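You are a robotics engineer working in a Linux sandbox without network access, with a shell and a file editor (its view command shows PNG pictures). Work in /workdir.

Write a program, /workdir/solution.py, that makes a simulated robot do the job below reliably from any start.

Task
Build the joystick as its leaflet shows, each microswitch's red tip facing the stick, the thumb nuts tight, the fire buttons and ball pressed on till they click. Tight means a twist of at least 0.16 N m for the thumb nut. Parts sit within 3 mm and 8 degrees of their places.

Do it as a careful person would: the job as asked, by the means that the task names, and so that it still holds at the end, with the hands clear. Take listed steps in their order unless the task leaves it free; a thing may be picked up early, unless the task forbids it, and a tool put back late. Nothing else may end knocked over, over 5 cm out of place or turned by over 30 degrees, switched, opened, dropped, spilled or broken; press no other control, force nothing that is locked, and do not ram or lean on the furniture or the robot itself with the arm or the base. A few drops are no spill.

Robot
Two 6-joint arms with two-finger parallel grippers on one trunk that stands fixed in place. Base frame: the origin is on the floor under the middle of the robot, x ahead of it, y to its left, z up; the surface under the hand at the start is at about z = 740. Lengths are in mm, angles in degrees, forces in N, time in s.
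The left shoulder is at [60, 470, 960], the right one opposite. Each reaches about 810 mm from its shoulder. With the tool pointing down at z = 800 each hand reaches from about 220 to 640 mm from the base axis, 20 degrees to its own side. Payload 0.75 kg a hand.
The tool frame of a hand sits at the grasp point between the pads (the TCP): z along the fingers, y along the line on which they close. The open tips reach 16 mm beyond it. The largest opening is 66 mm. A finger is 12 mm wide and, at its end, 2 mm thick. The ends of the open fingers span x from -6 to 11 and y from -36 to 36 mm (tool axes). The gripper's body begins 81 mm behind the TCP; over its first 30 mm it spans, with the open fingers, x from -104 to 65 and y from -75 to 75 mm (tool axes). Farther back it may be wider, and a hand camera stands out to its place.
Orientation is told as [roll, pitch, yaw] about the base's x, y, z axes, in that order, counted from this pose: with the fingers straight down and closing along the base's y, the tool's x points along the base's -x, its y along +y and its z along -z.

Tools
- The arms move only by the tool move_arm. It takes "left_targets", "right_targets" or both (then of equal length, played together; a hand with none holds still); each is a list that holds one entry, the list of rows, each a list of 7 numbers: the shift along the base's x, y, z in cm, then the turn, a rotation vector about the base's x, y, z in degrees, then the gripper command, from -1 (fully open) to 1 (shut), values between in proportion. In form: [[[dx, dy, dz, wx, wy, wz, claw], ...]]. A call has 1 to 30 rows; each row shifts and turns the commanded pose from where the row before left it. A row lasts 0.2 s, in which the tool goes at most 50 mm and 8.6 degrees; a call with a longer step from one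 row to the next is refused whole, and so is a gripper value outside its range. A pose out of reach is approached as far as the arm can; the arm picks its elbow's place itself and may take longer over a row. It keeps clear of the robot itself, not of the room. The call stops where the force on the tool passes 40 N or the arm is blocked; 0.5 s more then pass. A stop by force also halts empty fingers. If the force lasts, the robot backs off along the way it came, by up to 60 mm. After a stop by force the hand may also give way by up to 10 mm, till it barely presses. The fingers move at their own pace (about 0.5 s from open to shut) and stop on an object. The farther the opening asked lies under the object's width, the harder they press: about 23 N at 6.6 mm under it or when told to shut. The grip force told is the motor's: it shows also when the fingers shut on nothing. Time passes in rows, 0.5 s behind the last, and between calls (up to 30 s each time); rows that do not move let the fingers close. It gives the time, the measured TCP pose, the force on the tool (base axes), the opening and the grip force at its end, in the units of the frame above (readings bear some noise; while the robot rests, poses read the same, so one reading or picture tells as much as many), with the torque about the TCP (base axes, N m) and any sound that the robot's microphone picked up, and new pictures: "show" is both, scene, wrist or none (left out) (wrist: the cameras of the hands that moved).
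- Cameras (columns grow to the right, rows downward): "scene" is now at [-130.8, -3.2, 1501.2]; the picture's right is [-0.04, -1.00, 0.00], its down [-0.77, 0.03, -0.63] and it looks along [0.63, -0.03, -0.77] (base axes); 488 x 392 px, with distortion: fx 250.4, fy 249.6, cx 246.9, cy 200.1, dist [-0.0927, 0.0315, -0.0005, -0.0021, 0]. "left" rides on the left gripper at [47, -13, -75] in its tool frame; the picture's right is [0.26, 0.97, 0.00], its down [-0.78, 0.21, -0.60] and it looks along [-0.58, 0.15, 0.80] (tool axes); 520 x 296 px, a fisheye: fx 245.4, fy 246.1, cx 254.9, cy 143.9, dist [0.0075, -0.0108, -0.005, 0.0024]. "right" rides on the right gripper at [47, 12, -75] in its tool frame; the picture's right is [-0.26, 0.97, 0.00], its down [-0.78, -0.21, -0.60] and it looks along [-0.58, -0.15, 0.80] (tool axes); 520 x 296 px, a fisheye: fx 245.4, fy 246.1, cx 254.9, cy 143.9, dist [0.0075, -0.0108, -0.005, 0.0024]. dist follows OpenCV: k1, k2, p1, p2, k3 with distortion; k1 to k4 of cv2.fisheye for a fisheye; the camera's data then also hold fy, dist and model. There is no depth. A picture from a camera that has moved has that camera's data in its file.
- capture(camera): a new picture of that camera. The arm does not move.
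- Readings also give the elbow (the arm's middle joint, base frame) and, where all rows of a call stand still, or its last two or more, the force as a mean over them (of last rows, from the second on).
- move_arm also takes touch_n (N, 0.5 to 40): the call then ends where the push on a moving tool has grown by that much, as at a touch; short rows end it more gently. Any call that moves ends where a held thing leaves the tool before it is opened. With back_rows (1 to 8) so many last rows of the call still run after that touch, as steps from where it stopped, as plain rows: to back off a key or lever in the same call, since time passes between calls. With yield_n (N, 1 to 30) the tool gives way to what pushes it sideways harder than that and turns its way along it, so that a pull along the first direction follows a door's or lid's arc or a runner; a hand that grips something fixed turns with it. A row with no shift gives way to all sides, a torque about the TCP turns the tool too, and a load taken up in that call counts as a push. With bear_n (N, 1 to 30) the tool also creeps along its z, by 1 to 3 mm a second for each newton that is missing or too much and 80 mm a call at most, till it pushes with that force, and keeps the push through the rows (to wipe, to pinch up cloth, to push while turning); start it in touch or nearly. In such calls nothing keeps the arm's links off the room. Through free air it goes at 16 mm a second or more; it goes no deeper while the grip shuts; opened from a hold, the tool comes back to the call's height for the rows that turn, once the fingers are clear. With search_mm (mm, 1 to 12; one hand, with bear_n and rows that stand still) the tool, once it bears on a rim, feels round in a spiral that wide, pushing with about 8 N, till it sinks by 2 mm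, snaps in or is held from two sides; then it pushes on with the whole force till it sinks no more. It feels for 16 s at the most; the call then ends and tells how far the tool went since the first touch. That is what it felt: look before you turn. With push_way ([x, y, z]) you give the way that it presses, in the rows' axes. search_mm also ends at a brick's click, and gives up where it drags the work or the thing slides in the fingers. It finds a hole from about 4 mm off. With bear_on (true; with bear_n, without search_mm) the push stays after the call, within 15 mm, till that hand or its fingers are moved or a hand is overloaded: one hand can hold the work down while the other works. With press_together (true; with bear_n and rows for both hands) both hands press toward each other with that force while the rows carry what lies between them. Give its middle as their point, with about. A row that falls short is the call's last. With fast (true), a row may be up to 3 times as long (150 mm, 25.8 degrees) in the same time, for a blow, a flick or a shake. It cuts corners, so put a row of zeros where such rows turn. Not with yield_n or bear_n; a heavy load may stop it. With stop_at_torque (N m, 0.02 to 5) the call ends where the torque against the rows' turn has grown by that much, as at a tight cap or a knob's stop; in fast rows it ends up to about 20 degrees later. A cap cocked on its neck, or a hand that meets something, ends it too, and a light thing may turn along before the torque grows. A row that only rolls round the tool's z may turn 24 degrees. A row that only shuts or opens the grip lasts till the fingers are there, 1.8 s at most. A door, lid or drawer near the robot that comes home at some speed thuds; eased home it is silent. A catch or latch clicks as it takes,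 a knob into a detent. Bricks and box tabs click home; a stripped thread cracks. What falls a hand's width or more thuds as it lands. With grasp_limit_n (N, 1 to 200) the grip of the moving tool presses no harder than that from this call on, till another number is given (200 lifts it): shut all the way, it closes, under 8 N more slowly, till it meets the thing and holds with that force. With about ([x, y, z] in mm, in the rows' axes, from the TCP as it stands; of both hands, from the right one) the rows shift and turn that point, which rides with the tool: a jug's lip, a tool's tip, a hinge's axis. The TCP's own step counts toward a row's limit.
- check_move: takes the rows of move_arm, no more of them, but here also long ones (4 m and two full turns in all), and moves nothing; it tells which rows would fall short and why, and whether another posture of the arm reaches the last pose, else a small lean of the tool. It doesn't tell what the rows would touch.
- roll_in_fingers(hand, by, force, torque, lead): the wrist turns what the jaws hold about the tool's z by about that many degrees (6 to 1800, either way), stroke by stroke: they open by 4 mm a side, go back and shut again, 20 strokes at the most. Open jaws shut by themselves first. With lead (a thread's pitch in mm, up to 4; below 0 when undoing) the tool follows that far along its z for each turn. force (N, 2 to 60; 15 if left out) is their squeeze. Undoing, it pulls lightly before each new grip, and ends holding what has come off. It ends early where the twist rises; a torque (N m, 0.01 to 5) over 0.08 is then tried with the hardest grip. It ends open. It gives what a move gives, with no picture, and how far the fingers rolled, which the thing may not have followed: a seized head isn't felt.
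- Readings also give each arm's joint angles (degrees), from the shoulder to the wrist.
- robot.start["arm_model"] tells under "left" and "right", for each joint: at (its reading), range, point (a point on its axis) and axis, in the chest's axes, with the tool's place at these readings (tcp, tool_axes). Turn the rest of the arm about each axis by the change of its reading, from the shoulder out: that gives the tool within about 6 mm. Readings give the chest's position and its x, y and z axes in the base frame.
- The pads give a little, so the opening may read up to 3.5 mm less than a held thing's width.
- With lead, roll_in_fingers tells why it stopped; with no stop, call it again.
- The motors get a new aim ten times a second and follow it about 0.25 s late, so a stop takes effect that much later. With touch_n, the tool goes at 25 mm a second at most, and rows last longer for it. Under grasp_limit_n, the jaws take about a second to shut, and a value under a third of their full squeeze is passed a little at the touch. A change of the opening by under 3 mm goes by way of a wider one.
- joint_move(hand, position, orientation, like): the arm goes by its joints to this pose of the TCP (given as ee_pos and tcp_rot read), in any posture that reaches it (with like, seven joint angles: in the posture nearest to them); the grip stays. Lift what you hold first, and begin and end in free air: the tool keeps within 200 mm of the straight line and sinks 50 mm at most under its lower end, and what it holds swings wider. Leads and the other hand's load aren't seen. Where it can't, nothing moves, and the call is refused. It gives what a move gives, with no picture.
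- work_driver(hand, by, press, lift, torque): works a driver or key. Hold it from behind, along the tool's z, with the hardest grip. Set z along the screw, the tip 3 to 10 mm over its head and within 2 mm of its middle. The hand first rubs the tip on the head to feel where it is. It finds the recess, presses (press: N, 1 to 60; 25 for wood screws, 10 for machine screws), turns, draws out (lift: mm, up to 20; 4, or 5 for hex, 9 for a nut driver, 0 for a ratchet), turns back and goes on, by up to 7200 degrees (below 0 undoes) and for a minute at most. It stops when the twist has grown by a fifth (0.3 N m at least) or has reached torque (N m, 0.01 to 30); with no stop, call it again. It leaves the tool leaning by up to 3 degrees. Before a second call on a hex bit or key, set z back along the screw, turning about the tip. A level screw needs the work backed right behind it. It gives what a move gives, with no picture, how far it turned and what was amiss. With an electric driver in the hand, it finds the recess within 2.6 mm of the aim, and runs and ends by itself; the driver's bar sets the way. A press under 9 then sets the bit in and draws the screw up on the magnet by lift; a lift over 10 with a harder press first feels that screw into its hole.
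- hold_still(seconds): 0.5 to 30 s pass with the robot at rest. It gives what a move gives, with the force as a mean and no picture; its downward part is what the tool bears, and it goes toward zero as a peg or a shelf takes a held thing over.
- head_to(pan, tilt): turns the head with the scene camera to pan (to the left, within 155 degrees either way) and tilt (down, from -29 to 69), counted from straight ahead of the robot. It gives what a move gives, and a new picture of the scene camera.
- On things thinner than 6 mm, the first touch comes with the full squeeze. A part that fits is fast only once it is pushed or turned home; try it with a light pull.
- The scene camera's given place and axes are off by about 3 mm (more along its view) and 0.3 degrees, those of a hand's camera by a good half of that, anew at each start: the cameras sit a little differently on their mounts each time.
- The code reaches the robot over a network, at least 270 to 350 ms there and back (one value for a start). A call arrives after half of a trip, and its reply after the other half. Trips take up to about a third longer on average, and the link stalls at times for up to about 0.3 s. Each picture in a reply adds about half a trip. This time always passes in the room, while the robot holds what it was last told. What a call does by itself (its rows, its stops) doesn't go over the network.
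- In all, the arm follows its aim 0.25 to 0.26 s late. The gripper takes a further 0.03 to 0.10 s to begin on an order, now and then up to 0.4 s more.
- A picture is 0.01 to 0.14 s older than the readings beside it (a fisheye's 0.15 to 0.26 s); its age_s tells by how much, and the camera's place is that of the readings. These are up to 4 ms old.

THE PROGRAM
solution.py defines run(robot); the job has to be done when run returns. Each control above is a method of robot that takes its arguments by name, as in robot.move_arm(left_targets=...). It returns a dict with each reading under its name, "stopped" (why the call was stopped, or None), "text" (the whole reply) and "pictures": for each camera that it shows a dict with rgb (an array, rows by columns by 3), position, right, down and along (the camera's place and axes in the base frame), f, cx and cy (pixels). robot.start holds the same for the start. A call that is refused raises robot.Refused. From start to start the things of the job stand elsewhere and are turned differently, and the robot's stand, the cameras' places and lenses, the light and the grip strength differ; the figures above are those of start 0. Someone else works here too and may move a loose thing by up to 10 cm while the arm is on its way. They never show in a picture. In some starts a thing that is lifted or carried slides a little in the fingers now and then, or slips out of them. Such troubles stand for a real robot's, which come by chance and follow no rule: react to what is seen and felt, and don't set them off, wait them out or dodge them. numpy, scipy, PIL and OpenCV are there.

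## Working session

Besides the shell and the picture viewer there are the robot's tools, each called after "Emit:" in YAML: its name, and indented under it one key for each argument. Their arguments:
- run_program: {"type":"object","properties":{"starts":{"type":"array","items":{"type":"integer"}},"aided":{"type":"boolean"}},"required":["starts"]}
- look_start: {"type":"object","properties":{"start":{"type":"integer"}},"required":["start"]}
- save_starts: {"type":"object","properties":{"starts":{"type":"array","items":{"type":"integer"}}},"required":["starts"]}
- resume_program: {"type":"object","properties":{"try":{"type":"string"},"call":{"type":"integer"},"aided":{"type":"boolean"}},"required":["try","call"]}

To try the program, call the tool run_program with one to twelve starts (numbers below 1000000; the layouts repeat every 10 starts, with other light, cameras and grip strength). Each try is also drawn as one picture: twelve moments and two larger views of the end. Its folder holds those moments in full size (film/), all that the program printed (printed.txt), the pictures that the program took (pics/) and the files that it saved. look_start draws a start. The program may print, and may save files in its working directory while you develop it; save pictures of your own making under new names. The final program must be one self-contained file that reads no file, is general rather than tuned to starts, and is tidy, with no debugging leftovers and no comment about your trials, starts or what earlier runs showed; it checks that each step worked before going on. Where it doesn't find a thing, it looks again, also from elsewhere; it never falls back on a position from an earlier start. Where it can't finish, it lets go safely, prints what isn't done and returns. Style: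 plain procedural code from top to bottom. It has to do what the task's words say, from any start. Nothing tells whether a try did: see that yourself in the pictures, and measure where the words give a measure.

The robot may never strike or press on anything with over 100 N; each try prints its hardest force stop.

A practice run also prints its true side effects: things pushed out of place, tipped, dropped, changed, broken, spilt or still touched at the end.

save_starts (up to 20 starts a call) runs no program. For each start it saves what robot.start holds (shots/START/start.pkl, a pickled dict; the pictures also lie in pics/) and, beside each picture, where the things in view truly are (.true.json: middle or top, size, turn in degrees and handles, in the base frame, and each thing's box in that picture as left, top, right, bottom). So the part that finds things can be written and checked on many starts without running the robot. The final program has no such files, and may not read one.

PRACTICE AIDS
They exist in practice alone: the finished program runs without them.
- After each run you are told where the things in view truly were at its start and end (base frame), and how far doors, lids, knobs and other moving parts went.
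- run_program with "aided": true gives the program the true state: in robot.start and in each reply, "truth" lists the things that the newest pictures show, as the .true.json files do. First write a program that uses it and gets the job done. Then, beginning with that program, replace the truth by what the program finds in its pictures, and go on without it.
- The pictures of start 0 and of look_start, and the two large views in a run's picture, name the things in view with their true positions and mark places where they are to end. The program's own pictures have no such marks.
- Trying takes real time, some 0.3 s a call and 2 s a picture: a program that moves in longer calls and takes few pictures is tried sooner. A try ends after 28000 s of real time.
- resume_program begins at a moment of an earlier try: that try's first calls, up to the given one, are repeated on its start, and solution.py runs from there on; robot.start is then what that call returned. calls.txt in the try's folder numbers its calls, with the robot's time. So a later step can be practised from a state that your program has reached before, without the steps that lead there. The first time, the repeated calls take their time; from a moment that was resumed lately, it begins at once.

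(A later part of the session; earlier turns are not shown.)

Emit:
run_program:
  starts: [0,1,3,4,5,7,8,12,16,17,23,25]
  aided: true

```text
start 0: the program ran to its end; ended at 522 s after 199 calls; force stops 0; side effects: none; picture: runs/045_start0/film.png
truly, at the start (base frame, mm): joystick case middle [365.0, 152.0, 765.0], turned -120.0 degrees; centring bush middle [506.0, 42.0, 746.0], turned 173.0 degrees; microswitch middle [373.0, -44.0, 745.0], turned 110.0 degrees; microswitch middle [449.0, 321.0, 745.0], turned -61.0 degrees; microswitch middle [587.0, 475.0, 745.0], turned -64.0 degrees; microswitch middle [633.0, 53.0, 745.0], turned -82.0 degrees; stick shaft middle [671.0, 302.0, 788.0], turned -79.0 degrees; gate plate middle [632.0, 294.0, 761.0], turned -79.0 degrees; joystick cover middle [618.0, -105.0, 747.0], turned -92.0 degrees; dust washer middle [436.0, -190.0, 745.0], turned -69.0 degrees; thumb nut middle [536.0, 89.0, 747.0], turned 77.0 degrees; fire button middle [675.0, 188.0, 754.0], turned -32.0 degrees; thumb nut middle [451.0, -60.0, 747.0], turned 41.0 degrees; fire button middle [583.0, 193.0, 754.0], turned 83.0 degrees; ball top middle [351.0, -150.0, 756.0], turned 14.0 degrees; parts rest middle [649.0, 298.0, 749.0], turned -79.0 degrees
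truly, at the end (base frame, mm): joystick case middle [273.0, 18.0, 765.0], turned 90.0 degrees; centring bush middle [506.0, 42.0, 746.0], turned 173.0 degrees; microswitch middle [373.0, -44.0, 745.0], turned 110.0 degrees; microswitch middle [449.0, 321.0, 745.0], turned -61.0 degrees; microswitch middle [587.0, 475.0, 745.0], turned -64.0 degrees; microswitch middle [633.0, 53.0, 745.0], turned -82.0 degrees; stick shaft middle [671.0, 302.0, 788.0], turned -79.0 degrees; gate plate middle [632.0, 294.0, 761.0], turned -79.0 degrees; joystick cover middle [274.0, 17.0, 787.0], turned 90.0 degrees; dust washer middle [436.0, -190.0, 745.0], turned -69.0 degrees; thumb nut middle [536.0, 89.0, 747.0], turned 77.0 degrees; fire button middle [247.0, 61.0, 781.0], turned 158.0 degrees; thumb nut middle [451.0, -60.0, 747.0], turned 41.0 degrees; fire button middle [301.0, 61.0, 781.0], turned 78.0 degrees; ball top middle [351.0, -150.0, 756.0], turned 14.0 degrees; four keycap middle [481.0, -480.0, 746.0], turned -85.0 degrees

start 1: the program ran to its end; ended at 711 s after 259 calls; force stops 0; side effects: none; picture: runs/045_start1/film.png
truly, at the start (base frame, mm): joystick case middle [567.0, -64.0, 765.0], turned -91.0 degrees; centring bush middle [639.0, 96.0, 746.0], turned 145.0 degrees; microswitch middle [463.0, 126.0, 745.0], turned 128.0 degrees; microswitch middle [377.0, 292.0, 745.0], turned 54.0 degrees; microswitch middle [593.0, 326.0, 745.0], turned -151.0 degrees; microswitch middle [492.0, 202.0, 745.0], turned -105.0 degrees; stick shaft middle [683.0, 220.0, 788.0], turned -91.0 degrees; gate plate middle [643.0, 221.0, 761.0], turned -91.0 degrees; joystick cover middle [627.0, -324.0, 747.0], turned 83.0 degrees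; dust washer middle [378.0, -208.0, 745.0], turned -57.0 degrees; thumb nut middle [444.0, -160.0, 747.0], turned 15.0 degrees; fire button middle [389.0, 77.0, 754.0], turned 179.0 degrees; thumb nut middle [461.0, -252.0, 747.0], turned -122.0 degrees; fire button middle [461.0, -44.0, 754.0], turned 121.0 degrees; ball top middle [298.0, -218.0, 756.0], turned 115.0 degrees; parts rest middle [661.0, 220.0, 749.0], turned -91.0 degrees
truly, at the end (base frame, mm): joystick case middle [285.0, -32.0, 765.0], turned -89.0 degrees; microswitch middle [593.0, 326.0, 745.0], turned -151.0 degrees; microswitch middle [492.0, 202.0, 745.0], turned -105.0 degrees; stick shaft middle [683.0, 220.0, 788.0], turned -91.0 degrees; gate plate middle [643.0, 221.0, 761.0], turned -91.0 degrees; joystick cover middle [286.0, -32.0, 787.0], turned -89.0 degrees; dust washer middle [378.0, -208.0, 745.0], turned -57.0 degrees; thumb nut middle [292.0, -302.0, 747.0], turned -124.0 degrees; fire button middle [257.0, -76.0, 791.0], turned 174.0 degrees; thumb nut middle [367.0, -301.0, 747.0], turned -2.0 degrees; fire button middle [412.0, -13.0, 755.0], turned 91.0 degrees; ball top middle [298.0, -218.0, 756.0], turned 115.0 degrees; eight keycap middle [481.0, -468.0, 746.0], turned -105.0 degrees; plus keycap middle [484.0, -522.0, 746.0], turned -68.0 degrees; five keycap middle [483.0, -576.0, 746.0], turned -65.0 degrees; four keycap middle [481.0, -629.0, 746.0], turned -85.0 degrees
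Trying again, as the case is not where it was.
Trying again, as the case is not where it was.
Trying again, as the case is not where it was.
Trying again, as the case is not where it was.

start 3: the program ran to its end; ended at 581 s after 241 calls; force stops 0; side effects: none; picture: runs/045_start3/film.png
truly, at the start (base frame, mm): joystick case middle [364.0, -24.0, 765.0], turned 123.0 degrees; centring bush middle [587.0, 78.0, 746.0], turned 170.0 degrees; microswitch middle [702.0, 300.0, 745.0], turned 24.0 degrees; microswitch middle [377.0, 155.0, 745.0], turned 82.0 degrees; microswitch middle [401.0, 231.0, 745.0], turned -179.0 degrees; microswitch middle [475.0, 304.0, 745.0], turned 56.0 degrees; stick shaft middle [536.0, 191.0, 788.0], turned -65.0 degrees; gate plate middle [500.0, 174.0, 761.0], turned -65.0 degrees; joystick cover middle [653.0, -160.0, 747.0], turned -88.0 degrees; dust washer middle [519.0, 36.0, 745.0], turned 33.0 degrees; thumb nut middle [578.0, -335.0, 747.0], turned 5.0 degrees; fire button middle [447.0, -415.0, 754.0], turned -102.0 degrees; thumb nut middle [666.0, -326.0, 747.0], turned 146.0 degrees; fire button middle [516.0, -48.0, 754.0], turned 130.0 degrees; ball top middle [362.0, -205.0, 756.0], turned -72.0 degrees; parts rest middle [516.0, 181.0, 749.0], turned -65.0 degrees
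truly, at the end (base frame, mm): joystick case middle [285.0, -26.0, 765.0], turned -90.0 degrees; centring bush middle [587.0, 78.0, 746.0], turned 170.0 degrees; microswitch middle [702.0, 300.0, 745.0], turned 24.0 degrees; microswitch middle [377.0, 155.0, 745.0], turned 82.0 degrees; microswitch middle [401.0, 231.0, 745.0], turned -179.0 degrees; microswitch middle [475.0, 304.0, 745.0], turned 56.0 degrees; stick shaft middle [536.0, 191.0, 788.0], turned -65.0 degrees; gate plate middle [500.0, 174.0, 761.0], turned -65.0 degrees; joystick cover middle [285.0, -27.0, 787.0], turned -90.0 degrees; dust washer middle [519.0, 36.0, 745.0], turned 33.0 degrees; thumb nut middle [578.0, -335.0, 747.0], turned 5.0 degrees; fire button middle [311.0, -71.0, 781.0], turned 123.0 degrees; thumb nut middle [666.0, -326.0, 747.0], turned 146.0 degrees; fire button middle [257.0, -71.0, 781.0], turned -47.0 degrees; ball top middle [362.0, -205.0, 756.0], turned -72.0 degrees; eight keycap middle [480.0, -468.0, 746.0], turned -105.0 degrees

start 4: the program ran to its end; ended at 550 s after 210 calls; force stops 1, the hardest at 40 N; side effects: none; picture: runs/045_start4/film.png
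truly, at the start (base frame, mm): joystick case middle [549.0, -72.0, 765.0], turned -112.0 degrees; centring bush middle [334.0, 83.0, 746.0], turned -176.0 degrees; microswitch middle [427.0, 150.0, 745.0], turned 68.0 degrees; microswitch middle [403.0, 2.0, 745.0], turned 9.0 degrees; microswitch middle [507.0, 259.0, 745.0], turned 102.0 degrees; stick shaft middle [572.0, 149.0, 788.0], turned -69.0 degrees; gate plate middle [535.0, 135.0, 761.0], turned -69.0 degrees; joystick cover middle [607.0, -359.0, 747.0], turned 79.0 degrees; dust washer middle [677.0, -187.0, 745.0], turned -141.0 degrees; thumb nut middle [408.0, -408.0, 747.0], turned 142.0 degrees; fire button middle [493.0, -294.0, 754.0], turned 4.0 degrees; thumb nut middle [431.0, 67.0, 747.0], turned 138.0 degrees; fire button middle [519.0, -214.0, 754.0], turned 140.0 degrees; ball top middle [416.0, -87.0, 756.0], turned -75.0 degrees; memory card middle [700.0, 558.0, 788.0], turned -90.0 degrees; card holder middle [700.0, 595.0, 752.0], turned -90.0 degrees
truly, at the end (base frame, mm): joystick case middle [278.0, -47.0, 765.0], turned -103.0 degrees; centring bush middle [334.0, 83.0, 746.0], turned -176.0 degrees; microswitch middle [427.0, 150.0, 745.0], turned 68.0 degrees; microswitch middle [364.0, 149.0, 745.0], turned -1.0 degrees; microswitch middle [507.0, 259.0, 745.0], turned 102.0 degrees; stick shaft middle [572.0, 149.0, 788.0], turned -69.0 degrees; gate plate middle [535.0, 135.0, 761.0], turned -69.0 degrees; joystick cover middle [278.0, -48.0, 787.0], turned -104.0 degrees; dust washer middle [677.0, -187.0, 745.0], turned -141.0 degrees; thumb nut middle [408.0, -408.0, 747.0], turned 142.0 degrees; fire button middle [293.0, -97.0, 781.0], turned -162.0 degrees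; thumb nut middle [431.0, 67.0, 747.0], turned 138.0 degrees; fire button middle [241.0, -84.0, 781.0], turned -38.0 degrees; ball top middle [314.0, -258.0, 756.0], turned 105.0 degrees; eight keycap middle [480.0, -518.0, 746.0], turned -105.0 degrees; plus keycap middle [483.0, -572.0, 746.0], turned -68.0 degrees

start 5: the program ran to its end; ended at 563 s after 215 calls; force stops 0; side effects: none; picture: runs/045_start5/film.png
truly, at the start (base frame, mm): joystick case middle [475.0, 161.0, 765.0], turned 92.0 degrees; centring bush middle [356.0, 251.0, 746.0], turned -17.0 degrees; microswitch middle [441.0, 431.0, 745.0], turned -75.0 degrees; microswitch middle [361.0, 62.0, 745.0], turned 153.0 degrees; microswitch middle [457.0, 309.0, 745.0], turned 46.0 degrees; microswitch middle [615.0, 162.0, 745.0], turned -38.0 degrees; stick shaft middle [651.0, 290.0, 788.0], turned -108.0 degrees; gate plate middle [613.0, 302.0, 761.0], turned -108.0 degrees; joystick cover middle [599.0, -120.0, 747.0], turned -86.0 degrees; dust washer middle [337.0, -181.0, 745.0], turned 148.0 degrees; thumb nut middle [478.0, -10.0, 747.0], turned 134.0 degrees; fire button middle [578.0, 84.0, 754.0], turned 176.0 degrees; thumb nut middle [390.0, -12.0, 747.0], turned -96.0 degrees; fire button middle [585.0, 24.0, 754.0], turned -156.0 degrees; ball top middle [319.0, -51.0, 756.0], turned -117.0 degrees; parts rest middle [630.0, 297.0, 749.0], turned -108.0 degrees
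truly, at the end (base frame, mm): joystick case middle [277.0, -31.0, 765.0], turned -79.0 degrees; centring bush middle [356.0, 251.0, 746.0], turned -17.0 degrees; microswitch middle [441.0, 431.0, 745.0], turned -75.0 degrees; microswitch middle [361.0, 62.0, 745.0], turned 153.0 degrees; microswitch middle [457.0, 309.0, 745.0], turned 46.0 degrees; microswitch middle [615.0, 162.0, 745.0], turned -38.0 degrees; stick shaft middle [651.0, 290.0, 788.0], turned -108.0 degrees; gate plate middle [613.0, 302.0, 761.0], turned -108.0 degrees; joystick cover middle [276.0, -32.0, 787.0], turned -79.0 degrees; dust washer middle [337.0, -181.0, 745.0], turned 148.0 degrees; thumb nut middle [478.0, -10.0, 747.0], turned 134.0 degrees; fire button middle [311.0, -70.0, 781.0], turned -22.0 degrees; thumb nut middle [390.0, -12.0, 747.0], turned -96.0 degrees; fire button middle [258.0, -80.0, 781.0], turned 23.0 degrees; ball top middle [259.0, 149.0, 756.0], turned 167.0 degrees; five keycap middle [483.0, -477.0, 746.0], turned -65.0 degrees

start 7: the program ran to its end; ended at 1305 s after 501 calls; force stops 13, the hardest at 42 N; side effects: none; picture: runs/045_start7/film.png
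truly, at the start (base frame, mm): joystick case middle [577.0, 145.0, 765.0], turned 173.0 degrees; centring bush middle [339.0, 157.0, 746.0], turned -175.0 degrees; microswitch middle [487.0, 415.0, 745.0], turned -98.0 degrees; microswitch middle [474.0, 262.0, 745.0], turned 101.0 degrees; microswitch middle [415.0, 303.0, 745.0], turned 86.0 degrees; microswitch middle [340.0, 358.0, 745.0], turned -131.0 degrees; stick shaft middle [657.0, 336.0, 788.0], turned -93.0 degrees; gate plate middle [617.0, 337.0, 761.0], turned -93.0 degrees; joystick cover middle [622.0, -100.0, 747.0], turned -88.0 degrees; dust washer middle [466.0, -83.0, 745.0], turned 61.0 degrees; thumb nut middle [567.0, 26.0, 747.0], turned -58.0 degrees; fire button middle [354.0, -220.0, 754.0], turned 50.0 degrees; thumb nut middle [495.0, -237.0, 747.0], turned 53.0 degrees; fire button middle [512.0, 41.0, 754.0], turned 50.0 degrees; ball top middle [415.0, -146.0, 756.0], turned -162.0 degrees; eight keycap middle [480.0, -318.0, 746.0], turned -105.0 degrees
truly, at the end (base frame, mm): joystick case middle [281.0, -35.0, 765.0], turned -91.0 degrees; centring bush middle [339.0, 157.0, 746.0], turned -175.0 degrees; microswitch middle [474.0, 262.0, 745.0], turned 101.0 degrees; stick shaft middle [657.0, 336.0, 788.0], turned -93.0 degrees; gate plate middle [617.0, 337.0, 761.0], turned -93.0 degrees; joystick cover middle [282.0, -34.0, 787.0], turned -91.0 degrees; fire button middle [354.0, -220.0, 754.0], turned 50.0 degrees; fire button middle [254.0, -77.0, 781.0], turned 102.0 degrees; ball top middle [415.0, -146.0, 756.0], turned -162.0 degrees; four keycap middle [481.0, -480.0, 746.0], turned -85.0 degrees; five keycap middle [483.0, -427.0, 746.0], turned -65.0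 degrees; plus keycap middle [483.0, -372.0, 746.0], turned -68.0 degrees; equals keycap middle [539.0, -477.0, 746.0], turned -77.0 degrees; three keycap middle [534.0, -427.0, 746.0], turned -112.0 degrees; keypad case middle [522.0, -610.0, 749.0], turned -90.0 degrees; one keycap middle [534.0, -369.0, 746.0], turned -96.0 degrees
Trying again, as the button does not sit as it should.
Trying again, as the button does not sit as it should.
Trying again, as the button does not sit as it should.
Trying again, as the case is not where it was.

start 8: the program ran to its end; ended at 454 s after 176 calls; force stops 0; side effects: none; picture: runs/045_start8/film.png
truly, at the start (base frame, mm): joystick case middle [430.0, 142.0, 765.0], turned 15.0 degrees; centring bush middle [591.0, 205.0, 746.0], turned 50.0 degrees; microswitch middle [646.0, 222.0, 745.0], turned 170.0 degrees; microswitch middle [487.0, 357.0, 745.0], turned -160.0 degrees; microswitch middle [407.0, 321.0, 745.0], turned -109.0 degrees; microswitch middle [419.0, 514.0, 745.0], turned -97.0 degrees; stick shaft middle [640.0, 346.0, 788.0], turned -56.0 degrees; gate plate middle [607.0, 324.0, 761.0], turned -56.0 degrees; joystick cover middle [593.0, -184.0, 747.0], turned -92.0 degrees; dust washer middle [449.0, -224.0, 745.0], turned -133.0 degrees; thumb nut middle [538.0, -27.0, 747.0], turned -54.0 degrees; fire button middle [403.0, -129.0, 754.0], turned 141.0 degrees; thumb nut middle [582.0, 107.0, 747.0], turned -131.0 degrees; fire button middle [375.0, 26.0, 754.0], turned 135.0 degrees; ball top middle [469.0, -141.0, 756.0], turned -98.0 degrees; eight keycap middle [480.0, -318.0, 746.0], turned -105.0 degrees
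truly, at the end (base frame, mm): joystick case middle [279.0, -42.0, 765.0], turned -77.0 degrees; centring bush middle [591.0, 205.0, 746.0], turned 50.0 degrees; microswitch middle [487.0, 357.0, 745.0], turned -160.0 degrees; microswitch middle [407.0, 321.0, 745.0], turned -109.0 degrees; microswitch middle [419.0, 514.0, 745.0], turned -97.0 degrees; stick shaft middle [640.0, 346.0, 788.0], turned -56.0 degrees; gate plate middle [607.0, 324.0, 761.0], turned -56.0 degrees; joystick cover middle [280.0, -42.0, 787.0], turned -77.0 degrees; dust washer middle [449.0, -224.0, 745.0], turned -133.0 degrees; thumb nut middle [538.0, -27.0, 747.0], turned -54.0 degrees; fire button middle [316.0, -79.0, 781.0], turned -28.0 degrees; fire button middle [264.0, -91.0, 781.0], turned -47.0 degrees; ball top middle [469.0, -141.0, 756.0], turned -98.0 degrees; four keycap middle [481.0, -480.0, 746.0], turned -85.0 degrees; five keycap middle [483.0, -427.0, 746.0], turned -65.0 degrees; equals keycap middle [539.0, -477.0, 746.0], turned -77.0 degrees

start 12: the program ran to its end; ended at 584 s after 226 calls; force stops 0; side effects: none; picture: runs/045_start12/film.png
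truly, at the start (base frame, mm): joystick case middle [560.0, 76.0, 765.0], turned 23.0 degrees; centring bush middle [422.0, 283.0, 746.0], turned 36.0 degrees; microswitch middle [461.0, 333.0, 745.0], turned -172.0 degrees; microswitch middle [387.0, 92.0, 745.0], turned -117.0 degrees; microswitch middle [352.0, 242.0, 745.0], turned 157.0 degrees; microswitch middle [406.0, 156.0, 745.0], turned -99.0 degrees; stick shaft middle [648.0, 253.0, 788.0], turned -83.0 degrees; gate plate middle [609.0, 248.0, 761.0], turned -83.0 degrees; joystick cover middle [627.0, -195.0, 747.0], turned -87.0 degrees; dust washer middle [392.0, -240.0, 745.0], turned -163.0 degrees; thumb nut middle [519.0, -49.0, 747.0], turned -155.0 degrees; fire button middle [478.0, -317.0, 754.0], turned 27.0 degrees; thumb nut middle [475.0, -145.0, 747.0], turned -168.0 degrees; fire button middle [475.0, -257.0, 754.0], turned 26.0 degrees; ball top middle [356.0, -8.0, 756.0], turned 53.0 degrees; eight keycap middle [481.0, -418.0, 746.0], turned -105.0 degrees
truly, at the end (base frame, mm): joystick case middle [277.0, -39.0, 765.0], turned -90.0 degrees; centring bush middle [422.0, 283.0, 746.0], turned 36.0 degrees; microswitch middle [461.0, 333.0, 745.0], turned -172.0 degrees; microswitch middle [273.0, 205.0, 745.0], turned 79.0 degrees; microswitch middle [352.0, 242.0, 745.0], turned 157.0 degrees; microswitch middle [406.0, 156.0, 745.0], turned -99.0 degrees; stick shaft middle [648.0, 253.0, 788.0], turned -83.0 degrees; gate plate middle [609.0, 248.0, 761.0], turned -83.0 degrees; joystick cover middle [276.0, -40.0, 787.0], turned -90.0 degrees; dust washer middle [392.0, -240.0, 745.0], turned -163.0 degrees; thumb nut middle [519.0, -49.0, 747.0], turned -155.0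 degrees; fire button middle [303.0, -84.0, 781.0], turned -108.0 degrees; thumb nut middle [475.0, -145.0, 747.0], turned -168.0 degrees; fire button middle [249.0, -84.0, 781.0], turned 145.0 degrees; ball top middle [405.0, -110.0, 756.0], turned -127.0 degrees; plus keycap middle [483.0, -472.0, 746.0], turned -68.0 degrees

start 16: the program ran to its end; ended at 581 s after 223 calls; force stops 0; side effects: none; picture: runs/045_start16/film.png
truly, at the start (base frame, mm): joystick case middle [608.0, -92.0, 765.0], turned 28.0 degrees; centring bush middle [438.0, -89.0, 746.0], turned 87.0 degrees; microswitch middle [561.0, 100.0, 745.0], turned -73.0 degrees; microswitch middle [428.0, 270.0, 745.0], turned -77.0 degrees; microswitch middle [512.0, 156.0, 745.0], turned -124.0 degrees; microswitch middle [367.0, -30.0, 745.0], turned 55.0 degrees; stick shaft middle [667.0, 123.0, 788.0], turned -93.0 degrees; gate plate middle [627.0, 125.0, 761.0], turned -93.0 degrees; joystick cover middle [620.0, -360.0, 747.0], turned 106.0 degrees; dust washer middle [406.0, -277.0, 745.0], turned -160.0 degrees; thumb nut middle [499.0, -315.0, 747.0], turned -80.0 degrees; fire button middle [404.0, -147.0, 754.0], turned 120.0 degrees; thumb nut middle [314.0, -347.0, 747.0], turned -160.0 degrees; fire button middle [495.0, -446.0, 754.0], turned 13.0 degrees; ball top middle [454.0, 34.0, 756.0], turned 158.0 degrees; eight keycap middle [480.0, -518.0, 746.0], turned -105.0 degrees
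truly, at the end (base frame, mm): joystick case middle [280.0, -38.0, 765.0], turned -91.0 degrees; centring bush middle [438.0, -89.0, 746.0], turned 87.0 degrees; microswitch middle [561.0, 100.0, 745.0], turned -73.0 degrees; microswitch middle [428.0, 270.0, 745.0], turned -77.0 degrees; microswitch middle [512.0, 156.0, 745.0], turned -124.0 degrees; microswitch middle [405.0, 103.0, 745.0], turned -1.0 degrees; stick shaft middle [667.0, 123.0, 788.0], turned -93.0 degrees; gate plate middle [627.0, 125.0, 761.0], turned -93.0 degrees; joystick cover middle [279.0, -38.0, 787.0], turned -91.0 degrees; dust washer middle [398.0, -274.0, 745.0], turned -160.0 degrees; thumb nut middle [499.0, -315.0, 747.0], turned -80.0 degrees; fire button middle [252.0, -82.0, 781.0], turned -61.0 degrees; thumb nut middle [314.0, -347.0, 747.0], turned -160.0 degrees; fire button middle [306.0, -82.0, 781.0], turned -127.0 degrees; ball top middle [454.0, 34.0, 756.0], turned 158.0 degrees; eight keycap middle [480.0, -518.0, 746.0], turned -105.0 degrees
Trying again, as the case has slipped out of the fingers.
Trying again, as the button is not where it was.

start 17: the program ran to its end; ended at 475 s after 188 calls; force stops 0; side effects: none; picture: runs/045_start17/film.png
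truly, at the start (base frame, mm): joystick case middle [577.0, 145.0, 765.0], turned 173.0 degrees; centring bush middle [339.0, 157.0, 746.0], turned -175.0 degrees; microswitch middle [487.0, 415.0, 745.0], turned -98.0 degrees; microswitch middle [474.0, 262.0, 745.0], turned 101.0 degrees; microswitch middle [415.0, 303.0, 745.0], turned 86.0 degrees; microswitch middle [340.0, 358.0, 745.0], turned -131.0 degrees; stick shaft middle [657.0, 336.0, 788.0], turned -93.0 degrees; gate plate middle [617.0, 337.0, 761.0], turned -93.0 degrees; joystick cover middle [622.0, -100.0, 747.0], turned -88.0 degrees; dust washer middle [466.0, -83.0, 745.0], turned 61.0 degrees; thumb nut middle [567.0, 26.0, 747.0], turned -58.0 degrees; fire button middle [354.0, -220.0, 754.0], turned 50.0 degrees; thumb nut middle [495.0, -237.0, 747.0], turned 53.0 degrees; fire button middle [512.0, 41.0, 754.0], turned 50.0 degrees; ball top middle [415.0, -146.0, 756.0], turned -162.0 degrees; parts rest middle [635.0, 337.0, 749.0], turned -93.0 degrees
truly, at the end (base frame, mm): joystick case middle [283.0, -34.0, 765.0], turned -91.0 degrees; centring bush middle [339.0, 157.0, 746.0], turned -175.0 degrees; microswitch middle [487.0, 415.0, 745.0], turned -98.0 degrees; microswitch middle [474.0, 262.0, 745.0], turned 101.0 degrees; microswitch middle [415.0, 303.0, 745.0], turned 86.0 degrees; microswitch middle [340.0, 358.0, 745.0], turned -131.0 degrees; stick shaft middle [657.0, 336.0, 788.0], turned -93.0 degrees; gate plate middle [617.0, 337.0, 761.0], turned -93.0 degrees; joystick cover middle [283.0, -35.0, 787.0], turned -91.0 degrees; dust washer middle [466.0, -83.0, 745.0], turned 61.0 degrees; thumb nut middle [567.0, 26.0, 747.0], turned -58.0 degrees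; fire button middle [309.0, -79.0, 781.0], turned -131.0 degrees; thumb nut middle [495.0, -237.0, 747.0], turned 53.0 degrees; fire button middle [255.0, -78.0, 781.0], turned 108.0 degrees; ball top middle [415.0, -146.0, 756.0], turned -162.0 degrees; four keycap middle [481.0, -480.0, 746.0], turned -85.0 degrees
Trying again, as the case has slipped out of the fingers.

start 23: the program ran to its end; ended at 446 s after 182 calls; force stops 0; side effects: none; picture: runs/045_start23/film.png
truly, at the start (base frame, mm): joystick case middle [364.0, -24.0, 765.0], turned 123.0 degrees; centring bush middle [587.0, 78.0, 746.0], turned 170.0 degrees; microswitch middle [702.0, 300.0, 745.0], turned 24.0 degrees; microswitch middle [377.0, 156.0, 745.0], turned 82.0 degrees; microswitch middle [401.0, 231.0, 745.0], turned -179.0 degrees; microswitch middle [475.0, 304.0, 745.0], turned 56.0 degrees; stick shaft middle [536.0, 191.0, 788.0], turned -65.0 degrees; gate plate middle [500.0, 174.0, 761.0], turned -65.0 degrees; joystick cover middle [653.0, -160.0, 747.0], turned -88.0 degrees; dust washer middle [519.0, 37.0, 745.0], turned 33.0 degrees; thumb nut middle [578.0, -335.0, 747.0], turned 5.0 degrees; fire button middle [447.0, -415.0, 754.0], turned -102.0 degrees; thumb nut middle [666.0, -326.0, 747.0], turned 146.0 degrees; fire button middle [516.0, -47.0, 754.0], turned 131.0 degrees; ball top middle [362.0, -205.0, 756.0], turned -72.0 degrees; parts rest middle [516.0, 182.0, 749.0], turned -65.0 degrees
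truly, at the end (base frame, mm): joystick case middle [283.0, -29.0, 765.0], turned -89.0 degrees; microswitch middle [702.0, 300.0, 745.0], turned 24.0 degrees; microswitch middle [377.0, 156.0, 745.0], turned 82.0 degrees; microswitch middle [401.0, 231.0, 745.0], turned -179.0 degrees; microswitch middle [475.0, 304.0, 745.0], turned 56.0 degrees; stick shaft middle [536.0, 191.0, 788.0], turned -65.0 degrees; gate plate middle [500.0, 174.0, 761.0], turned -65.0 degrees; joystick cover middle [284.0, -29.0, 787.0], turned -90.0 degrees; dust washer middle [519.0, 37.0, 745.0], turned 33.0 degrees; thumb nut middle [578.0, -335.0, 747.0], turned 5.0 degrees; fire button middle [311.0, -73.0, 781.0], turned 123.0 degrees; thumb nut middle [666.0, -326.0, 747.0], turned 146.0 degrees; fire button middle [257.0, -74.0, 781.0], turned -77.0 degrees; ball top middle [362.0, -205.0, 756.0], turned -72.0 degrees; eight keycap middle [481.0, -468.0, 746.0], turned -105.0 degrees; plus keycap middle [484.0, -522.0, 746.0], turned -68.0 degrees
Trying again, as the button did not come up.

start 25: the program ran to its end; ended at 593 s after 235 calls; force stops 0; side effects: none; picture: runs/045_start25/film.png
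truly, at the start (base frame, mm): joystick case middle [475.0, 161.0, 765.0], turned 92.0 degrees; centring bush middle [356.0, 251.0, 746.0], turned -17.0 degrees; microswitch middle [441.0, 431.0, 745.0], turned -75.0 degrees; microswitch middle [361.0, 62.0, 745.0], turned 153.0 degrees; microswitch middle [457.0, 309.0, 745.0], turned 46.0 degrees; microswitch middle [615.0, 162.0, 745.0], turned -38.0 degrees; stick shaft middle [651.0, 290.0, 788.0], turned -108.0 degrees; gate plate middle [613.0, 302.0, 761.0], turned -108.0 degrees; joystick cover middle [599.0, -120.0, 747.0], turned -86.0 degrees; dust washer middle [337.0, -181.0, 745.0], turned 148.0 degrees; thumb nut middle [478.0, -10.0, 747.0], turned 134.0 degrees; fire button middle [578.0, 84.0, 754.0], turned 176.0 degrees; thumb nut middle [390.0, -12.0, 747.0], turned -96.0 degrees; fire button middle [585.0, 24.0, 754.0], turned -156.0 degrees; ball top middle [319.0, -51.0, 756.0], turned -117.0 degrees; parts rest middle [630.0, 297.0, 749.0], turned -108.0 degrees
truly, at the end (base frame, mm): joystick case middle [274.0, -34.0, 765.0], turned -90.0 degrees; centring bush middle [356.0, 251.0, 746.0], turned -17.0 degrees; microswitch middle [441.0, 431.0, 745.0], turned -75.0 degrees; microswitch middle [361.0, 62.0, 745.0], turned 153.0 degrees; microswitch middle [457.0, 309.0, 745.0], turned 46.0 degrees; microswitch middle [615.0, 162.0, 745.0], turned -38.0 degrees; stick shaft middle [651.0, 290.0, 788.0], turned -108.0 degrees; gate plate middle [613.0, 302.0, 761.0], turned -108.0 degrees; joystick cover middle [273.0, -33.0, 787.0], turned -91.0 degrees; dust washer middle [337.0, -181.0, 745.0], turned 148.0 degrees; thumb nut middle [478.0, -10.0, 747.0], turned 134.0 degrees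; fire button middle [300.0, -78.0, 781.0], turned -5.0 degrees; thumb nut middle [390.0, -12.0, 747.0], turned -96.0 degrees; fire button middle [246.0, -77.0, 781.0], turned 53.0 degrees; ball top middle [288.0, 149.0, 756.0], turned -26.0 degrees; five keycap middle [483.0, -477.0, 746.0], turned -65.0 degrees
Trying again, as the fingers did not get down to the ball.
```

```bash
cd /workdir && grep -h "FLANGE" runs/045_start*/log.txt | cut -c1-120 | head -40; cat dev/lg.sh; grep -n "TAKE.*button\|TROUBLE" runs/045_start1/log.txt | cut -c1-200 | head; grep -n "TAKE.*button\|TROUBLE" runs/045_start7/log.txt | cut -c1-200 | head -20
```

```text
[109 306] FLANGE went 1.30 at 25.47 22.90 [-2.3  2.3  7.6]
[155 418] FLANGE went 0.88 at 28.09 23.30 [-3.8  0.9  6.9]
[172 458] FLANGE went 0.39 at 24.75 23.50 [-7.7  4.5  9.1]
[76 197] FLANGE went 0.98 at 23.61 22.90 [-4.2 -4.   3.9]
[176 469] FLANGE went 1.77 at 23.63 23.10 [-5.4  6.3 10.6]
[161 442] FLANGE went 0.30 at 24.75 23.50 [-9.8 -4.5 10.8]
[196 517] FLANGE went 1.51 at 24.79 23.90 [-10.8  -4.5  10.7]
[157 430] FLANGE went 2.60 at 22.60 23.10 [-2.9 -2.3 12. ]
[205 536] FLANGE went 3.40 at 21.63 23.40 [-8.9 -0.8  5.7]
[136 356] FLANGE went 2.30 at 24.17 22.90 [-18.1  17.4   7.6]
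[170 433] FLANGE went 0.49 at 22.59 22.80 [-5.8 -5.9 14.8]
[102 270] FLANGE went -3.10 at 29.61 23.00 [-18.5 -18.6   3.5]
[123 315] FLANGE went 2.10 at 24.12 23.00 [8.5 8.6 6.2]
[159 393] FLANGE went 2.37 at 23.36 23.10 [-6.9 -2.4 14. ]
[136 370] FLANGE went 1.61 at 27.39 22.90 [2.  0.1 8.2]
[156 417] FLANGE went 0.29 at 23.35 23.20 [-5.9 -6.4  7.9]
[195 504] FLANGE went -0.42 at 27.91 23.20 [-14.8   8.8   5.8]
[216 554] FLANGE went 1.20 at 23.51 23.00 [0.8 1.3 8.8]
[107 281] FLANGE went -3.40 at 28.69 22.80 [-15.4 -16.    1.6]
[215 523] FLANGE went 0.49 at 23.40 23.30 [-4.3 -0.7 12.4]
[156 431] FLANGE went 2.01 at 22.63 23.00 [-10.4  -5.2   7.6]
[191 508] FLANGE went 1.51 at 22.39 23.10 [-9.1 -3.5  9. ]
[125 344] FLANGE went 0.96 at 26.36 22.90 [11.3 -9.5  7.4]
[144 392] FLANGE went 2.50 at 24.02 23.00 [-11.  -12.8   8. ]
[178 471] FLANGE went 1.48 at 26.13 23.00 [ 5.3 -4.1  6.6]
[196 518] FLANGE went 1.50 at 24.07 23.00 [-10.6 -12.1   6.9]
[125 349] FLANGE went 1.42 at 24.17 24.70 [-17.6  16.7   7.4]
[106 299] FLANGE went 0.80 at 24.09 23.20 [-1.4 -1.3  7.9]
[146 384] FLANGE went 2.50 at 22.57 23.40 [-1.6 -2.1  8.8]
#!/bin/bash
# lg.sh RUNPREFIX [from-call] [to-call]: log with only the best fit of each picture and kind
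python3 - "$@" <<'P'
import sys,glob,re
d=sorted(glob.glob('/workdir/runs/'+sys.argv[1]+'*'))[0]; a=int(sys.argv[2]) if len(sys.argv)>2 else 0; b=int(sys.argv[3]) if len(sys.argv)>3 else 1e9
out=[]; n=0
for l in open(d+'/log.txt'):
    m=re.match(r'\[(\d+) ',l)
    if m: n=int(m.group(1))
    if not a<=n<=b: continue
    l=re.sub(r' +',' ',l.rstrip()).replace('[ ','[').replace(' ]',']').replace('-0. ','0 ').replace('. ',' ').replace('.]',']'); f=re.search(r'fit (p\d+ \w+) q ([\d.]+)',l)
    if f and out and f.group(1)+' ' in out[-1]:
        if float(f.group(2))>float(re.search(r' q ([\d.]+)',out[-1]).group(1)): out[-1]=l
    else: out.append(l)
print('\n'.join(x[:230] for x in out))
P
64:[67 179] TAKE right button cost 9.7 tilt 8 at [459.8 -45.7 740.    0.   30. ] q [ 47. -24.  45.  -3.  61.  19.] to [410. -15. 740.   0.   0.]
177:[169 452] TAKE left button cost 0.3 tilt 8 at [ 389.7   75.3  740.     0.  -179.9] q [-53. -37.  71.   8.  52. 122.]
247:[224 587] TROUBLE the case is not where it was @ lose_case < see_case < see_fitted < bring_home < build_in < persist
264:[235 622] TROUBLE the case is not where it was @ lose_case < see_case < see_fitted < bring_home < build_in < persist
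276:[243 652] TROUBLE the case is not where it was @ lose_case < see_case < see_fitted < bring_home < build_in < persist
288:[251 682] TROUBLE the case is not where it was @ lose_case < see_case < see_fitted < bring_home < build_in < persist
145:[117 333] TAKE left button cost 3.8 tilt 8 at [511.2  40.8 740.    0.  120. ] q [ -43.  -14.   26.   -3.   71. -162.]
262:[237 641] TROUBLE the button does not sit as it should @ bring_home < build_in < persist
321:[311 827] TROUBLE the button does not sit as it should @ bring_home < build_in < persist
382:[386 1021] TROUBLE the button does not sit as it should @ bring_home < build_in < persist
409:[420 1110] TROUBLE the case is not where it was @ lose_case < see_case < see_fitted < bring_home < build_in < persist
```

```bash
cd /workdir && dev/lg.sh 045_start1/ 169 226 2>/dev/null | head -5; ls -d runs/045_start1*; sed -n 177,250p runs/045_start1/log.txt | sed 's/  */ /g' | cut -c1-190 | grep -v " fit " | head -70
```

```text
runs/045_start1
runs/045_start12
runs/045_start16
runs/045_start17
[169 452] TAKE left button cost 0.3 tilt 8 at [ 389.7 75.3 740. 0. -179.9] q [-53. -37. 71. 8. 52. 122.]
[173 464] settle [ 0.7 -0.3 1.8] -> [ 0.7 -0.3 1.8] 0
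[174 466] settle [-0.7 0.4 0.3] -> [-0.7 0.4 0.3] 0
[176 469] FLANGE went 1.77 at 23.63 23.10 [-5.4 6.3 10.6]
[178 473] taken, width 20.10 force [-1.3, 2.2, -7.3]
[178 473] CHECKPOINT put_button_178
[180 479] HELD p51 button tilt 0.87 foot [ 2. -0.5 39.1] true [([258.0, -77.0, 810.0], 180.0, 1)]
[180 479] ENTER button left [ 44. -27. 26.5 0. -90. ] err [ 0.1 -0.2 30.3] in hand [ 2. -0.5 39.1] q [-74. -26. 38. 8. 76. 104.]
[182 481] HELD p52 button tilt 0.40 foot [ 1.9 -0.6 38.9] true [([258.0, -79.0, 803.0], 180.0, 1)]
[182 481] INJECT [2.9 0. ]
[183 483] lined [ 2.6 0.7 25. ] 1
[184 485] at [ 2.2 0.5 18.7] F [-7. 20. 2.]
[184 485] rub 1.20
[185 492] at [ 2. 0.7 18.3] F [ 3. -14. 10.]
[185 492] rub 1.20
[186 498] at [ 2. 1.1 18. ] F [ 6. -17. 11.]
[188 501] HELD p53 button tilt 1.05 foot [ 0.9 0.3 42.2] true [([263.0, -78.0, 802.0], 179.0, 5)]
[190 504] HELD p54 button tilt 1.20 foot [ 1. 0.2 42.3] true [([261.0, -80.0, 806.0], 179.0, 5)]
[191 506] lined [ 1.5 0.7 23.5] 1
[192 508] at [-0.5 0.6 14.4] F [-7. 23. 1.]
[193 510] at [ 2. 0.8 14.6] F [ 7. -26. -2.]
[194 512] at [ 2.1 0.8 14.5] F [-3. 9. 7.]
[194 512] rub 1.60
[195 519] at [ 1.8 1.4 14.2] F [-2. 7. 5.]
[196 521] at [ 2.1 1.2 14.3] F [ 9. -25. -1.]
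[197 523] at [ 2.1 1.5 14.2] F [-2. 10. 6.]
[197 523] rub 1.60
[198 530] at [ 1.1 0.8 13.9] F [-7. 16. 2.]
[199 532] at [ 4. 1.5 15.4] F [ 8. -25. -1.]
[200 534] at [ 3.4 1.3 15.1] F [ 9. -27. -1.]
[200 534] rub 1.60
[201 540] at [ 1.2 1.4 13.7] F [-5. 13. 3.]
[203 543] HELD p55 button tilt 0.92 foot [ 1.7 0.4 42.7] true [([263.0, -81.0, 807.0], 179.0, 8)]
[205 546] HELD p56 button tilt 0.65 foot [ 1.8 0.4 42.7] true [([261.0, -79.0, 807.0], 179.0, 8)]
[207 549] lined [ 2.3 0.8 23.9] 2
[208 552] at [-0.1 0.8 15.8] F [-6. 15. 1.]
[209 553] at [ 1.1 0.5 13.6] F [ 2. -8. 7.]
[210 554] at [ 2.2 0.5 13.2] F [ 3. -12. 12.]
[211 556] at [ 2.2 0.4 13.2] F [ 1. -5. 8.]
[211 556] rub 2.20
[212 562] at [ 1.6 -0.8 11.7] F [ 5. -17. 8.]
[213 564] at [ 1.7 -1.3 11.6] F [-1. -0. 8.]
[214 565] at [ 1.8 -1.4 11.6] F [-4. 7. 8.]
[214 565] IN [ 1.8 -1.4 11.6]
[215 567] BEAR 6 [-5.8 12.1 8. ] [ 44.4 -31.1 63.6] clicks 0
[216 569] BEAR 11 [ 0.5 -5.1 13.3] [ 43.4 -35.8 59.8] clicks 0
[217 572] BEAR 16 [ 2.4 -7.9 20.4] [ 43.3 -36.7 58.5] clicks 0
[218 576] BEAR 21 [-0.7 -0.1 24.9] [ 42.7 -37.1 57.7] clicks 0
[219 580] BEAR 26 [-5.4 15.3 28.2] [ 42.5 -37.1 57.5] clicks 0
[222 585] CHECKPOINT home_button_222
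[224 587] TROUBLE the case is not where it was @ lose_case < see_case < see_fitted < bring_home < build_in < persist
[224 587] SURVEY
```

```bash
cd /workdir && sed -n 145,270p runs/045_start7/log.txt | sed 's/  */ /g' | cut -c1-190 | grep -v " fit " | head -90
```

```text
[117 333] TAKE left button cost 3.8 tilt 8 at [511.2 40.8 740. 0. 120. ] q [ -43. -14. 26. -3. 71. -162.]
[122 344] settle [ 1.2 -0.6 3.2] -> [ 0.2 -1. 2.5] 2
[123 346] settle [-0.2 -0.5 -0.1] -> [-0.2 -0.5 -0.1] 0
[125 349] FLANGE went 1.42 at 24.17 24.70 [-17.6 16.7 7.4]
[127 354] taken, width 20.50 force [-2.9, 1.8, -6.0]
[127 354] CHECKPOINT put_button_127
[130 366] HELD p42 button tilt 0.20 foot [ 0.6 -0.3 38.6] true [([253.0, -77.0, 808.0], 109.0, 1)]
[130 366] ENTER button left [ 44. -27. 26.5 0. -90. ] err [-0.4 -0.4 29. ] in hand [ 0.6 -0.3 38.6] q [-74. -25. 37. 8. 76. 105.]
[132 369] HELD p43 button tilt 0.26 foot [ 0.4 -0.1 41.6] true [([254.0, -77.0, 795.0], 105.0, 0)]
[134 372] HELD p44 button tilt 1.22 foot [ 0.2 -0.1 41.6] true [([255.0, -80.0, 807.0], 104.0, 1)]
[134 372] INJECT [-2.9 0. ]
[137 376] lined [ 2.1 0.7 27.2] 3
[138 379] at [ 0.7 0.5 18.5] F [-6. 21. 4.]
[138 379] rub 1.20
[139 386] at [ 0.7 1.6 17.6] F [-1. 6. 5.]
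[139 386] rub 1.20
[140 392] at [ 0.6 2.7 16.2] F [-5. 21. 4.]
[141 395] at [ 1.2 2.3 16.3] F [ 8. -25. -1.]
[142 397] at [ 1.2 3.3 15.8] F [-3. 20. 6.]
[142 397] rub 1.20
[143 403] at [ 1.1 4.5 14.4] F [0. 3. 5.]
[144 405] at [ 0.8 4.6 14.4] F [ 4. -6. 8.]
[145 406] at [ 0.7 4.8 14.3] F [-1. 13. 6.]
[145 406] rub 1.20
[146 413] at [ 0.3 4.6 14. ] F [-2. 14. 4.]
[147 415] at [ 1.3 4.4 14.8] F [ 5. -13. -3.]
[148 417] at [ 2. 3.7 14.7] F [ 8. -24. -0.]
[148 417] rub 1.20
[149 424] at [ 0.2 5.5 13.1] F [-1. 11. 4.]
[151 427] HELD p45 button tilt 0.74 foot [ 0.1 0.1 41.6] true [([246.0, -81.0, 805.0], 103.0, 24)]
[152 429] lined [ 2.1 0.3 24.1] 1
[153 431] at [-0.6 -0.6 16.4] F [-1. 1. 3.]
[153 431] rub 1.60
[154 438] at [-1.1 1.2 14.9] F [1. 3. 5.]
[155 439] at [-0.9 4.7 12.4] F [ 4. -10. 7.]
[156 441] at [-0.4 5.5 11.8] F [ 6. -9. 10.]
[157 443] at [-0.1 5.9 11.7] F [-0. 8. 6.]
[157 443] IN [-0.1 5.9 11.7]
[158 445] BEAR 6 [ 4.7 -10.8 11.2] [ 42.6 -18.6 62.3] clicks 0
[159 447] BEAR 11 [ 6.3 -15.2 14.5] [ 42. -15.8 59.7] clicks 0
[160 450] BEAR 16 [-3.8 12.4 20.1] [ 42.1 -15.6 59.5] clicks 0
[161 454] BEAR 21 [ 0.3 -4.4 27.2] [ 42.2 -15.5 59.3] clicks 0
[162 459] BEAR 26 [-4.8 18.7 28.5] [ 42.1 -15.5 59.4] clicks 0
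[165 464] CHECKPOINT home_button_165
[168 468] FITTED button [ 4. 0. 9.2 1.9 -28.2 -0. ] true [-1.7 -1.6 23.5] yaw -78 tilt 40 case [281.0, -34.0] -91.00
[170 473] settle [-0.1 -0.4 0.2] -> [-0.1 -0.4 0.2] 0
[172 477] BEAR 6 [-4.4 10.4 12.3] [ 45.2 -17.1 66.5] clicks 0
[173 480] BEAR 11 [ 3.1 -7.8 18.5] [ 45.2 -17.1 66.4] clicks 0
[174 483] BEAR 16 [ 3.7 -8.8 25.3] [ 45. -17. 66.2] clicks 0
[175 487] BEAR 21 [ 0.1 2.3 28. ] [ 44.3 -17.1 66.1] clicks 0
[176 492] CALL move_arm {} stopped in row 19 (left hand): the force on the tool passed its limit at 40 N (the reading | 
[176 492] BEAR 26 [-3.4 9.6 -0.7] [ 44.3 -16.6 66.8] clicks 0
[180 500] FITTED button [ 0.7 -0. 5.4 0.9 -15.8 -0.6] true [-2.8 0.4 23.5] yaw -79 tilt 40 case [281.0, -34.0] -91.00
[186 510] settle [1.3 0.3 0.3] -> [ 0.7 -1.6 1. ] 4
[188 516] BEAR 6 [ 6.6 -17.2 14.7] [ 49.1 -18.8 66.6] clicks 0
[189 518] BEAR 11 [ 0.3 0.2 18.7] [ 48.3 -19. 66.4] clicks 0
[190 521] BEAR 16 [ 1. -1.8 25. ] [ 47.4 -19.2 66.1] clicks 0
[191 525] BEAR 21 [-2.3 11.5 25.8] [ 46.6 -19.1 66.2] clicks 0
[192 530] CALL move_arm {} stopped in row 19 (left hand): the force on the tool passed its limit at 40 N (the reading | 
[192 530] BEAR 26 [ 2. -4.1 2.2] [ 47.8 -19.2 66.9] clicks 0
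[196 539] FITTED button [ 3.9 1.6 9.4 2.7 -28.5 -0. ] true [-1.8 0.4 23.5] yaw -77 tilt 40 case [281.0, -34.0] -91.00
[201 548] settle [1.1 0.7 1.5] -> [-0.2 0.3 0.6] 3
[203 553] BEAR 6 [-1.3 7.9 11.5] [ 43.5 -17.8 66.9] clicks 0
[204 556] BEAR 11 [-5.2 19.1 16.5] [ 42.8 -17.8 66.6] clicks 0
[205 559] BEAR 16 [ 1.3 -1.6 23.7] [ 42.7 -17.7 66.4] clicks 0
[206 563] BEAR 21 [-2.8 10.7 26.4] [ 42.5 -17.8 66.4] clicks 0
[207 567] CALL move_arm {} stopped in row 19 (left hand): the force on the tool passed its limit at 40 N (the reading | 
[207 567] BEAR 26 [ 5.3 -16.7 3.4] [ 42.7 -17.7 67.1] clicks 0
[211 576] FITTED button [-4.5 3.5 4.3 7.6 -1.1 0.2] true [-1.8 -0.6 23.5] yaw -79 tilt 40 case [281.0, -35.0] -91.00
[216 585] settle [-1.1 -0.3 1.9] -> [ 0.3 -0.3 0.4] 3
[218 591] BEAR 6 [ 0.1 -1.5 14. ] [ 44.1 -22. 66.6] clicks 0
[219 593] BEAR 11 [ 1.4 -4.8 20.8] [ 43. -21.8 66.7] clicks 0
[220 596] BEAR 16 [ 5.1 -16. 28.7] [ 42.7 -21.7 66.5] clicks 0
[221 600] BEAR 21 [-4.8 16.8 27.8] [ 41.1 -21.7 66.4] clicks 0
[222 605] CALL move_arm {} stopped in row 18 (left hand): the force on the tool passed its limit at 40 N (the reading | 
[222 605] BEAR 26 [-1. 2.8 1.1] [ 40.9 -21.8 67.2] clicks 0
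[226 613] FITTED button [ 0.3 2.1 4.9 5.7 -15. 0.9] true [-1.7 -1.6 23.5] yaw -79 tilt 40 case [281.0, -35.0] -91.00
[230 620] settle [-0.6 -0.7 1. ] -> [-0.5 -0.2 0.7] 2
[232 624] BEAR 6 [ 6. -19.6 17.4] [ 45.1 -20.3 66.6] clicks 0
[233 627] BEAR 11 [ 6.2 -17.1 20.5] [ 44.3 -20.3 66.5] clicks 0
[234 630] BEAR 16 [-1.7 4.6 23.7] [ 43.3 -20.5 66.2] clicks 0
[235 634] BEAR 21 [-5.3 17.1 26. ] [ 41.8 -20.3 66.4] clicks 0
[236 638] CALL move_arm {} stopped in row 18 (left hand): the force on the tool passed its limit at 40 N (the reading | 
[236 638] BEAR 26 [-2.7 7.8 1.1] [ 42.3 -20.5 67.1] clicks 0
[237 641] TROUBLE the button does not sit as it should @ bring_home < build_in < persist
[237 641] SURVEY
[240 650] CHECKPOINT home_button_240
[244 662] FITTED button [ 3.8 0.2 9.4 2.3 -28. 0.1] true [-1.7 -1.6 23.5] yaw -79 tilt 40 case [281.0, -35.0] -91.00
[250 672] settle [ 2.1 -0.2 -0.2] -> [-0. 0.3 -1. ] 4
```

```bash
cd /workdir && for d in runs/045_start*; do echo "== $d"; awk '/ENTER button/{p=1} /IN \[/{if(p)print; p=0} p' $d/log.txt | sed 's/  */ /g; s/\[ /[/g; s/ \]/]/g' | python3 -c "
import sys,re
o=''
for l in sys.stdin:
    if 'ENTER' in l: m=re.search(r'button (\w+).*hand \[(.*?)\] q \[(.*?)\]',l); o+='\n'+m.group(1)[0]+' el'+m.group(3).split()[2]+' z'+m.group(2).split()[2]
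    elif 'HELD' in l: m=re.search(r'foot \[(.*?)\] true.*?, (\d+)\)',l); o+=' H(%s t%s)'%(m.group(1).split()[2],m.group(2)) if m else ' H?'
    elif 'rub' in l: o+=' R'
    elif ' at [' in l: o+=' '+re.search(r'at \[(.*?)\]',l).group(1).split()[2]
    elif 'INJECT' in l: o+=' inj'
print(o[1:])"; done 2>&1 | cut -c1-230
```

```text
== runs/045_start0
l el80. z38.2 H(38.1 t1) inj 18.6 R 17.3 R 16.4 H(38.9 t11) H(38.9 t11) 17. R 15.1 15. 15.1 R 15. 14.4 14.6 R 14.8 13. 5. 0.8 0.7 0.7
l el83. z38.6 H(38.4 t1) inj 18. R 17.4 R 17.2 H(38.1 t2) 14.7 10.8 3.1 0.1
== runs/045_start1
l el38. z39.1 H(38.9 t1) inj 18.7 R 18.3 R 18. H(42.2 t5) H(42.3 t5) 14.4 14.6 14.5 R 14.2 14.3 14.2 R 13.9 15.4 15.1 R 13.7 H(42.7 t8) H(42.7 t8) 15.8 13.6 13.2 13.2 R 11.7 11.6 11.6
== runs/045_start12
r el86. z38.7 H(38.8 t1) inj 17.4 R 17.1 R 17. H(38.8 t4) 16. 11.5 3.4 0.4
r el79. z38.8 H(38.5 t1) inj 18.5 R 18.6 R 18.5 H(38.4 t1) H(39.1 t1) 17.5 R 14.3 9.8 2.6 0.5
== runs/045_start16
r el86. z37.8 H(38.5 t1) inj 17.4 R 17.2 R 16.9 H(38.5 t2) H(38.5 t1) 15. 10.7 3.4 0.1
r el78. z38.9 H(38.9 t1) inj 17.6 R 13.1 10.8 3.2 0.1
== runs/045_start17
l el38. z38.9 H(39. t1) inj 17.3 R 11.2 8.8 2.2 1.1 1.5
r el78. z38.7 H(38.5 t0) inj 17.6 R 16. 13.4 7.1 0.2
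== runs/045_start23
r el80. z39. H(39. t2) inj 17.2 R 17.1 R 17. H(38.9 t1) 14.1 8.8 0.8 -0.2
r el76. z38.9 H(38.8 t2) inj 17.6 R 16.9 R 16.7 H(39. t4) 14.2 8.9 1. -0.2
== runs/045_start25
r el85. z38.8 H(38.8 t1) inj 17.8 R 17.5 R 17.4 H(38. t2) H(38.3 t1) 14.3 8.8 0.3
r el79. z38.9 H(38.5 t1) inj 16. 13. 5. -0.1
== runs/045_start3
r el80. z39. H(39.1 t2) inj 19.4 R 18.7 R 18.3 H(38.5 t10) H(38.4 t9) 18.4 R 17.2 R 15.7 14.6 14.2 R 13.8 13.8 13.6 R 13.4 13.5 13.3
r el76. z38.9 H(38.9 t1) inj 17.4 R 17.2 R 16.9 H(38.7 t2) 16.1 12.8 6.3 0.1
== runs/045_start4
r el87. z38.1 H(38.5 t0) inj 17.5 R 16.8 R 16.9 H(38.8 t4) 14.4 9.4 1.2 0.2
r el83. z39.1 H(39.2 t1) inj 17.2 R 14.3 11.1 5.9 1.1 0.3
== runs/045_start5
r el85. z38.8 H(39. t1) inj 17.5 R 17.3 R 16.8 H(38.7 t4) H(38.8 t2) 13.4 7.6 0.3
r el75. z39. H(38.7 t0) inj 16.4 R 13. 11.1 5.2 0.5
== runs/045_start7
l el37. z38.6 H(41.6 t0) H(41.6 t1) inj 18.5 R 17.6 R 16.2 16.3 15.8 R 14.4 14.4 14.3 R 14. 14.8 14.7 R 13.1 H(41.6 t24) 16.4 R 14.9 12.4 11.8 11.7
== runs/045_start8
r el83. z39. H(39.1 t1) inj 18.1 R 17.8 R 17. H(39. t5) H(38.9 t6) 15.9 10.9 3.5 1.7 1. 1.
r el78. z39.3 H(38.6 t1) inj 18.3 R 18.2 R 18.3 H(38.4 t2) H(38.8 t1) 17.7 R 13.5 8.8 2.4 0.4
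```

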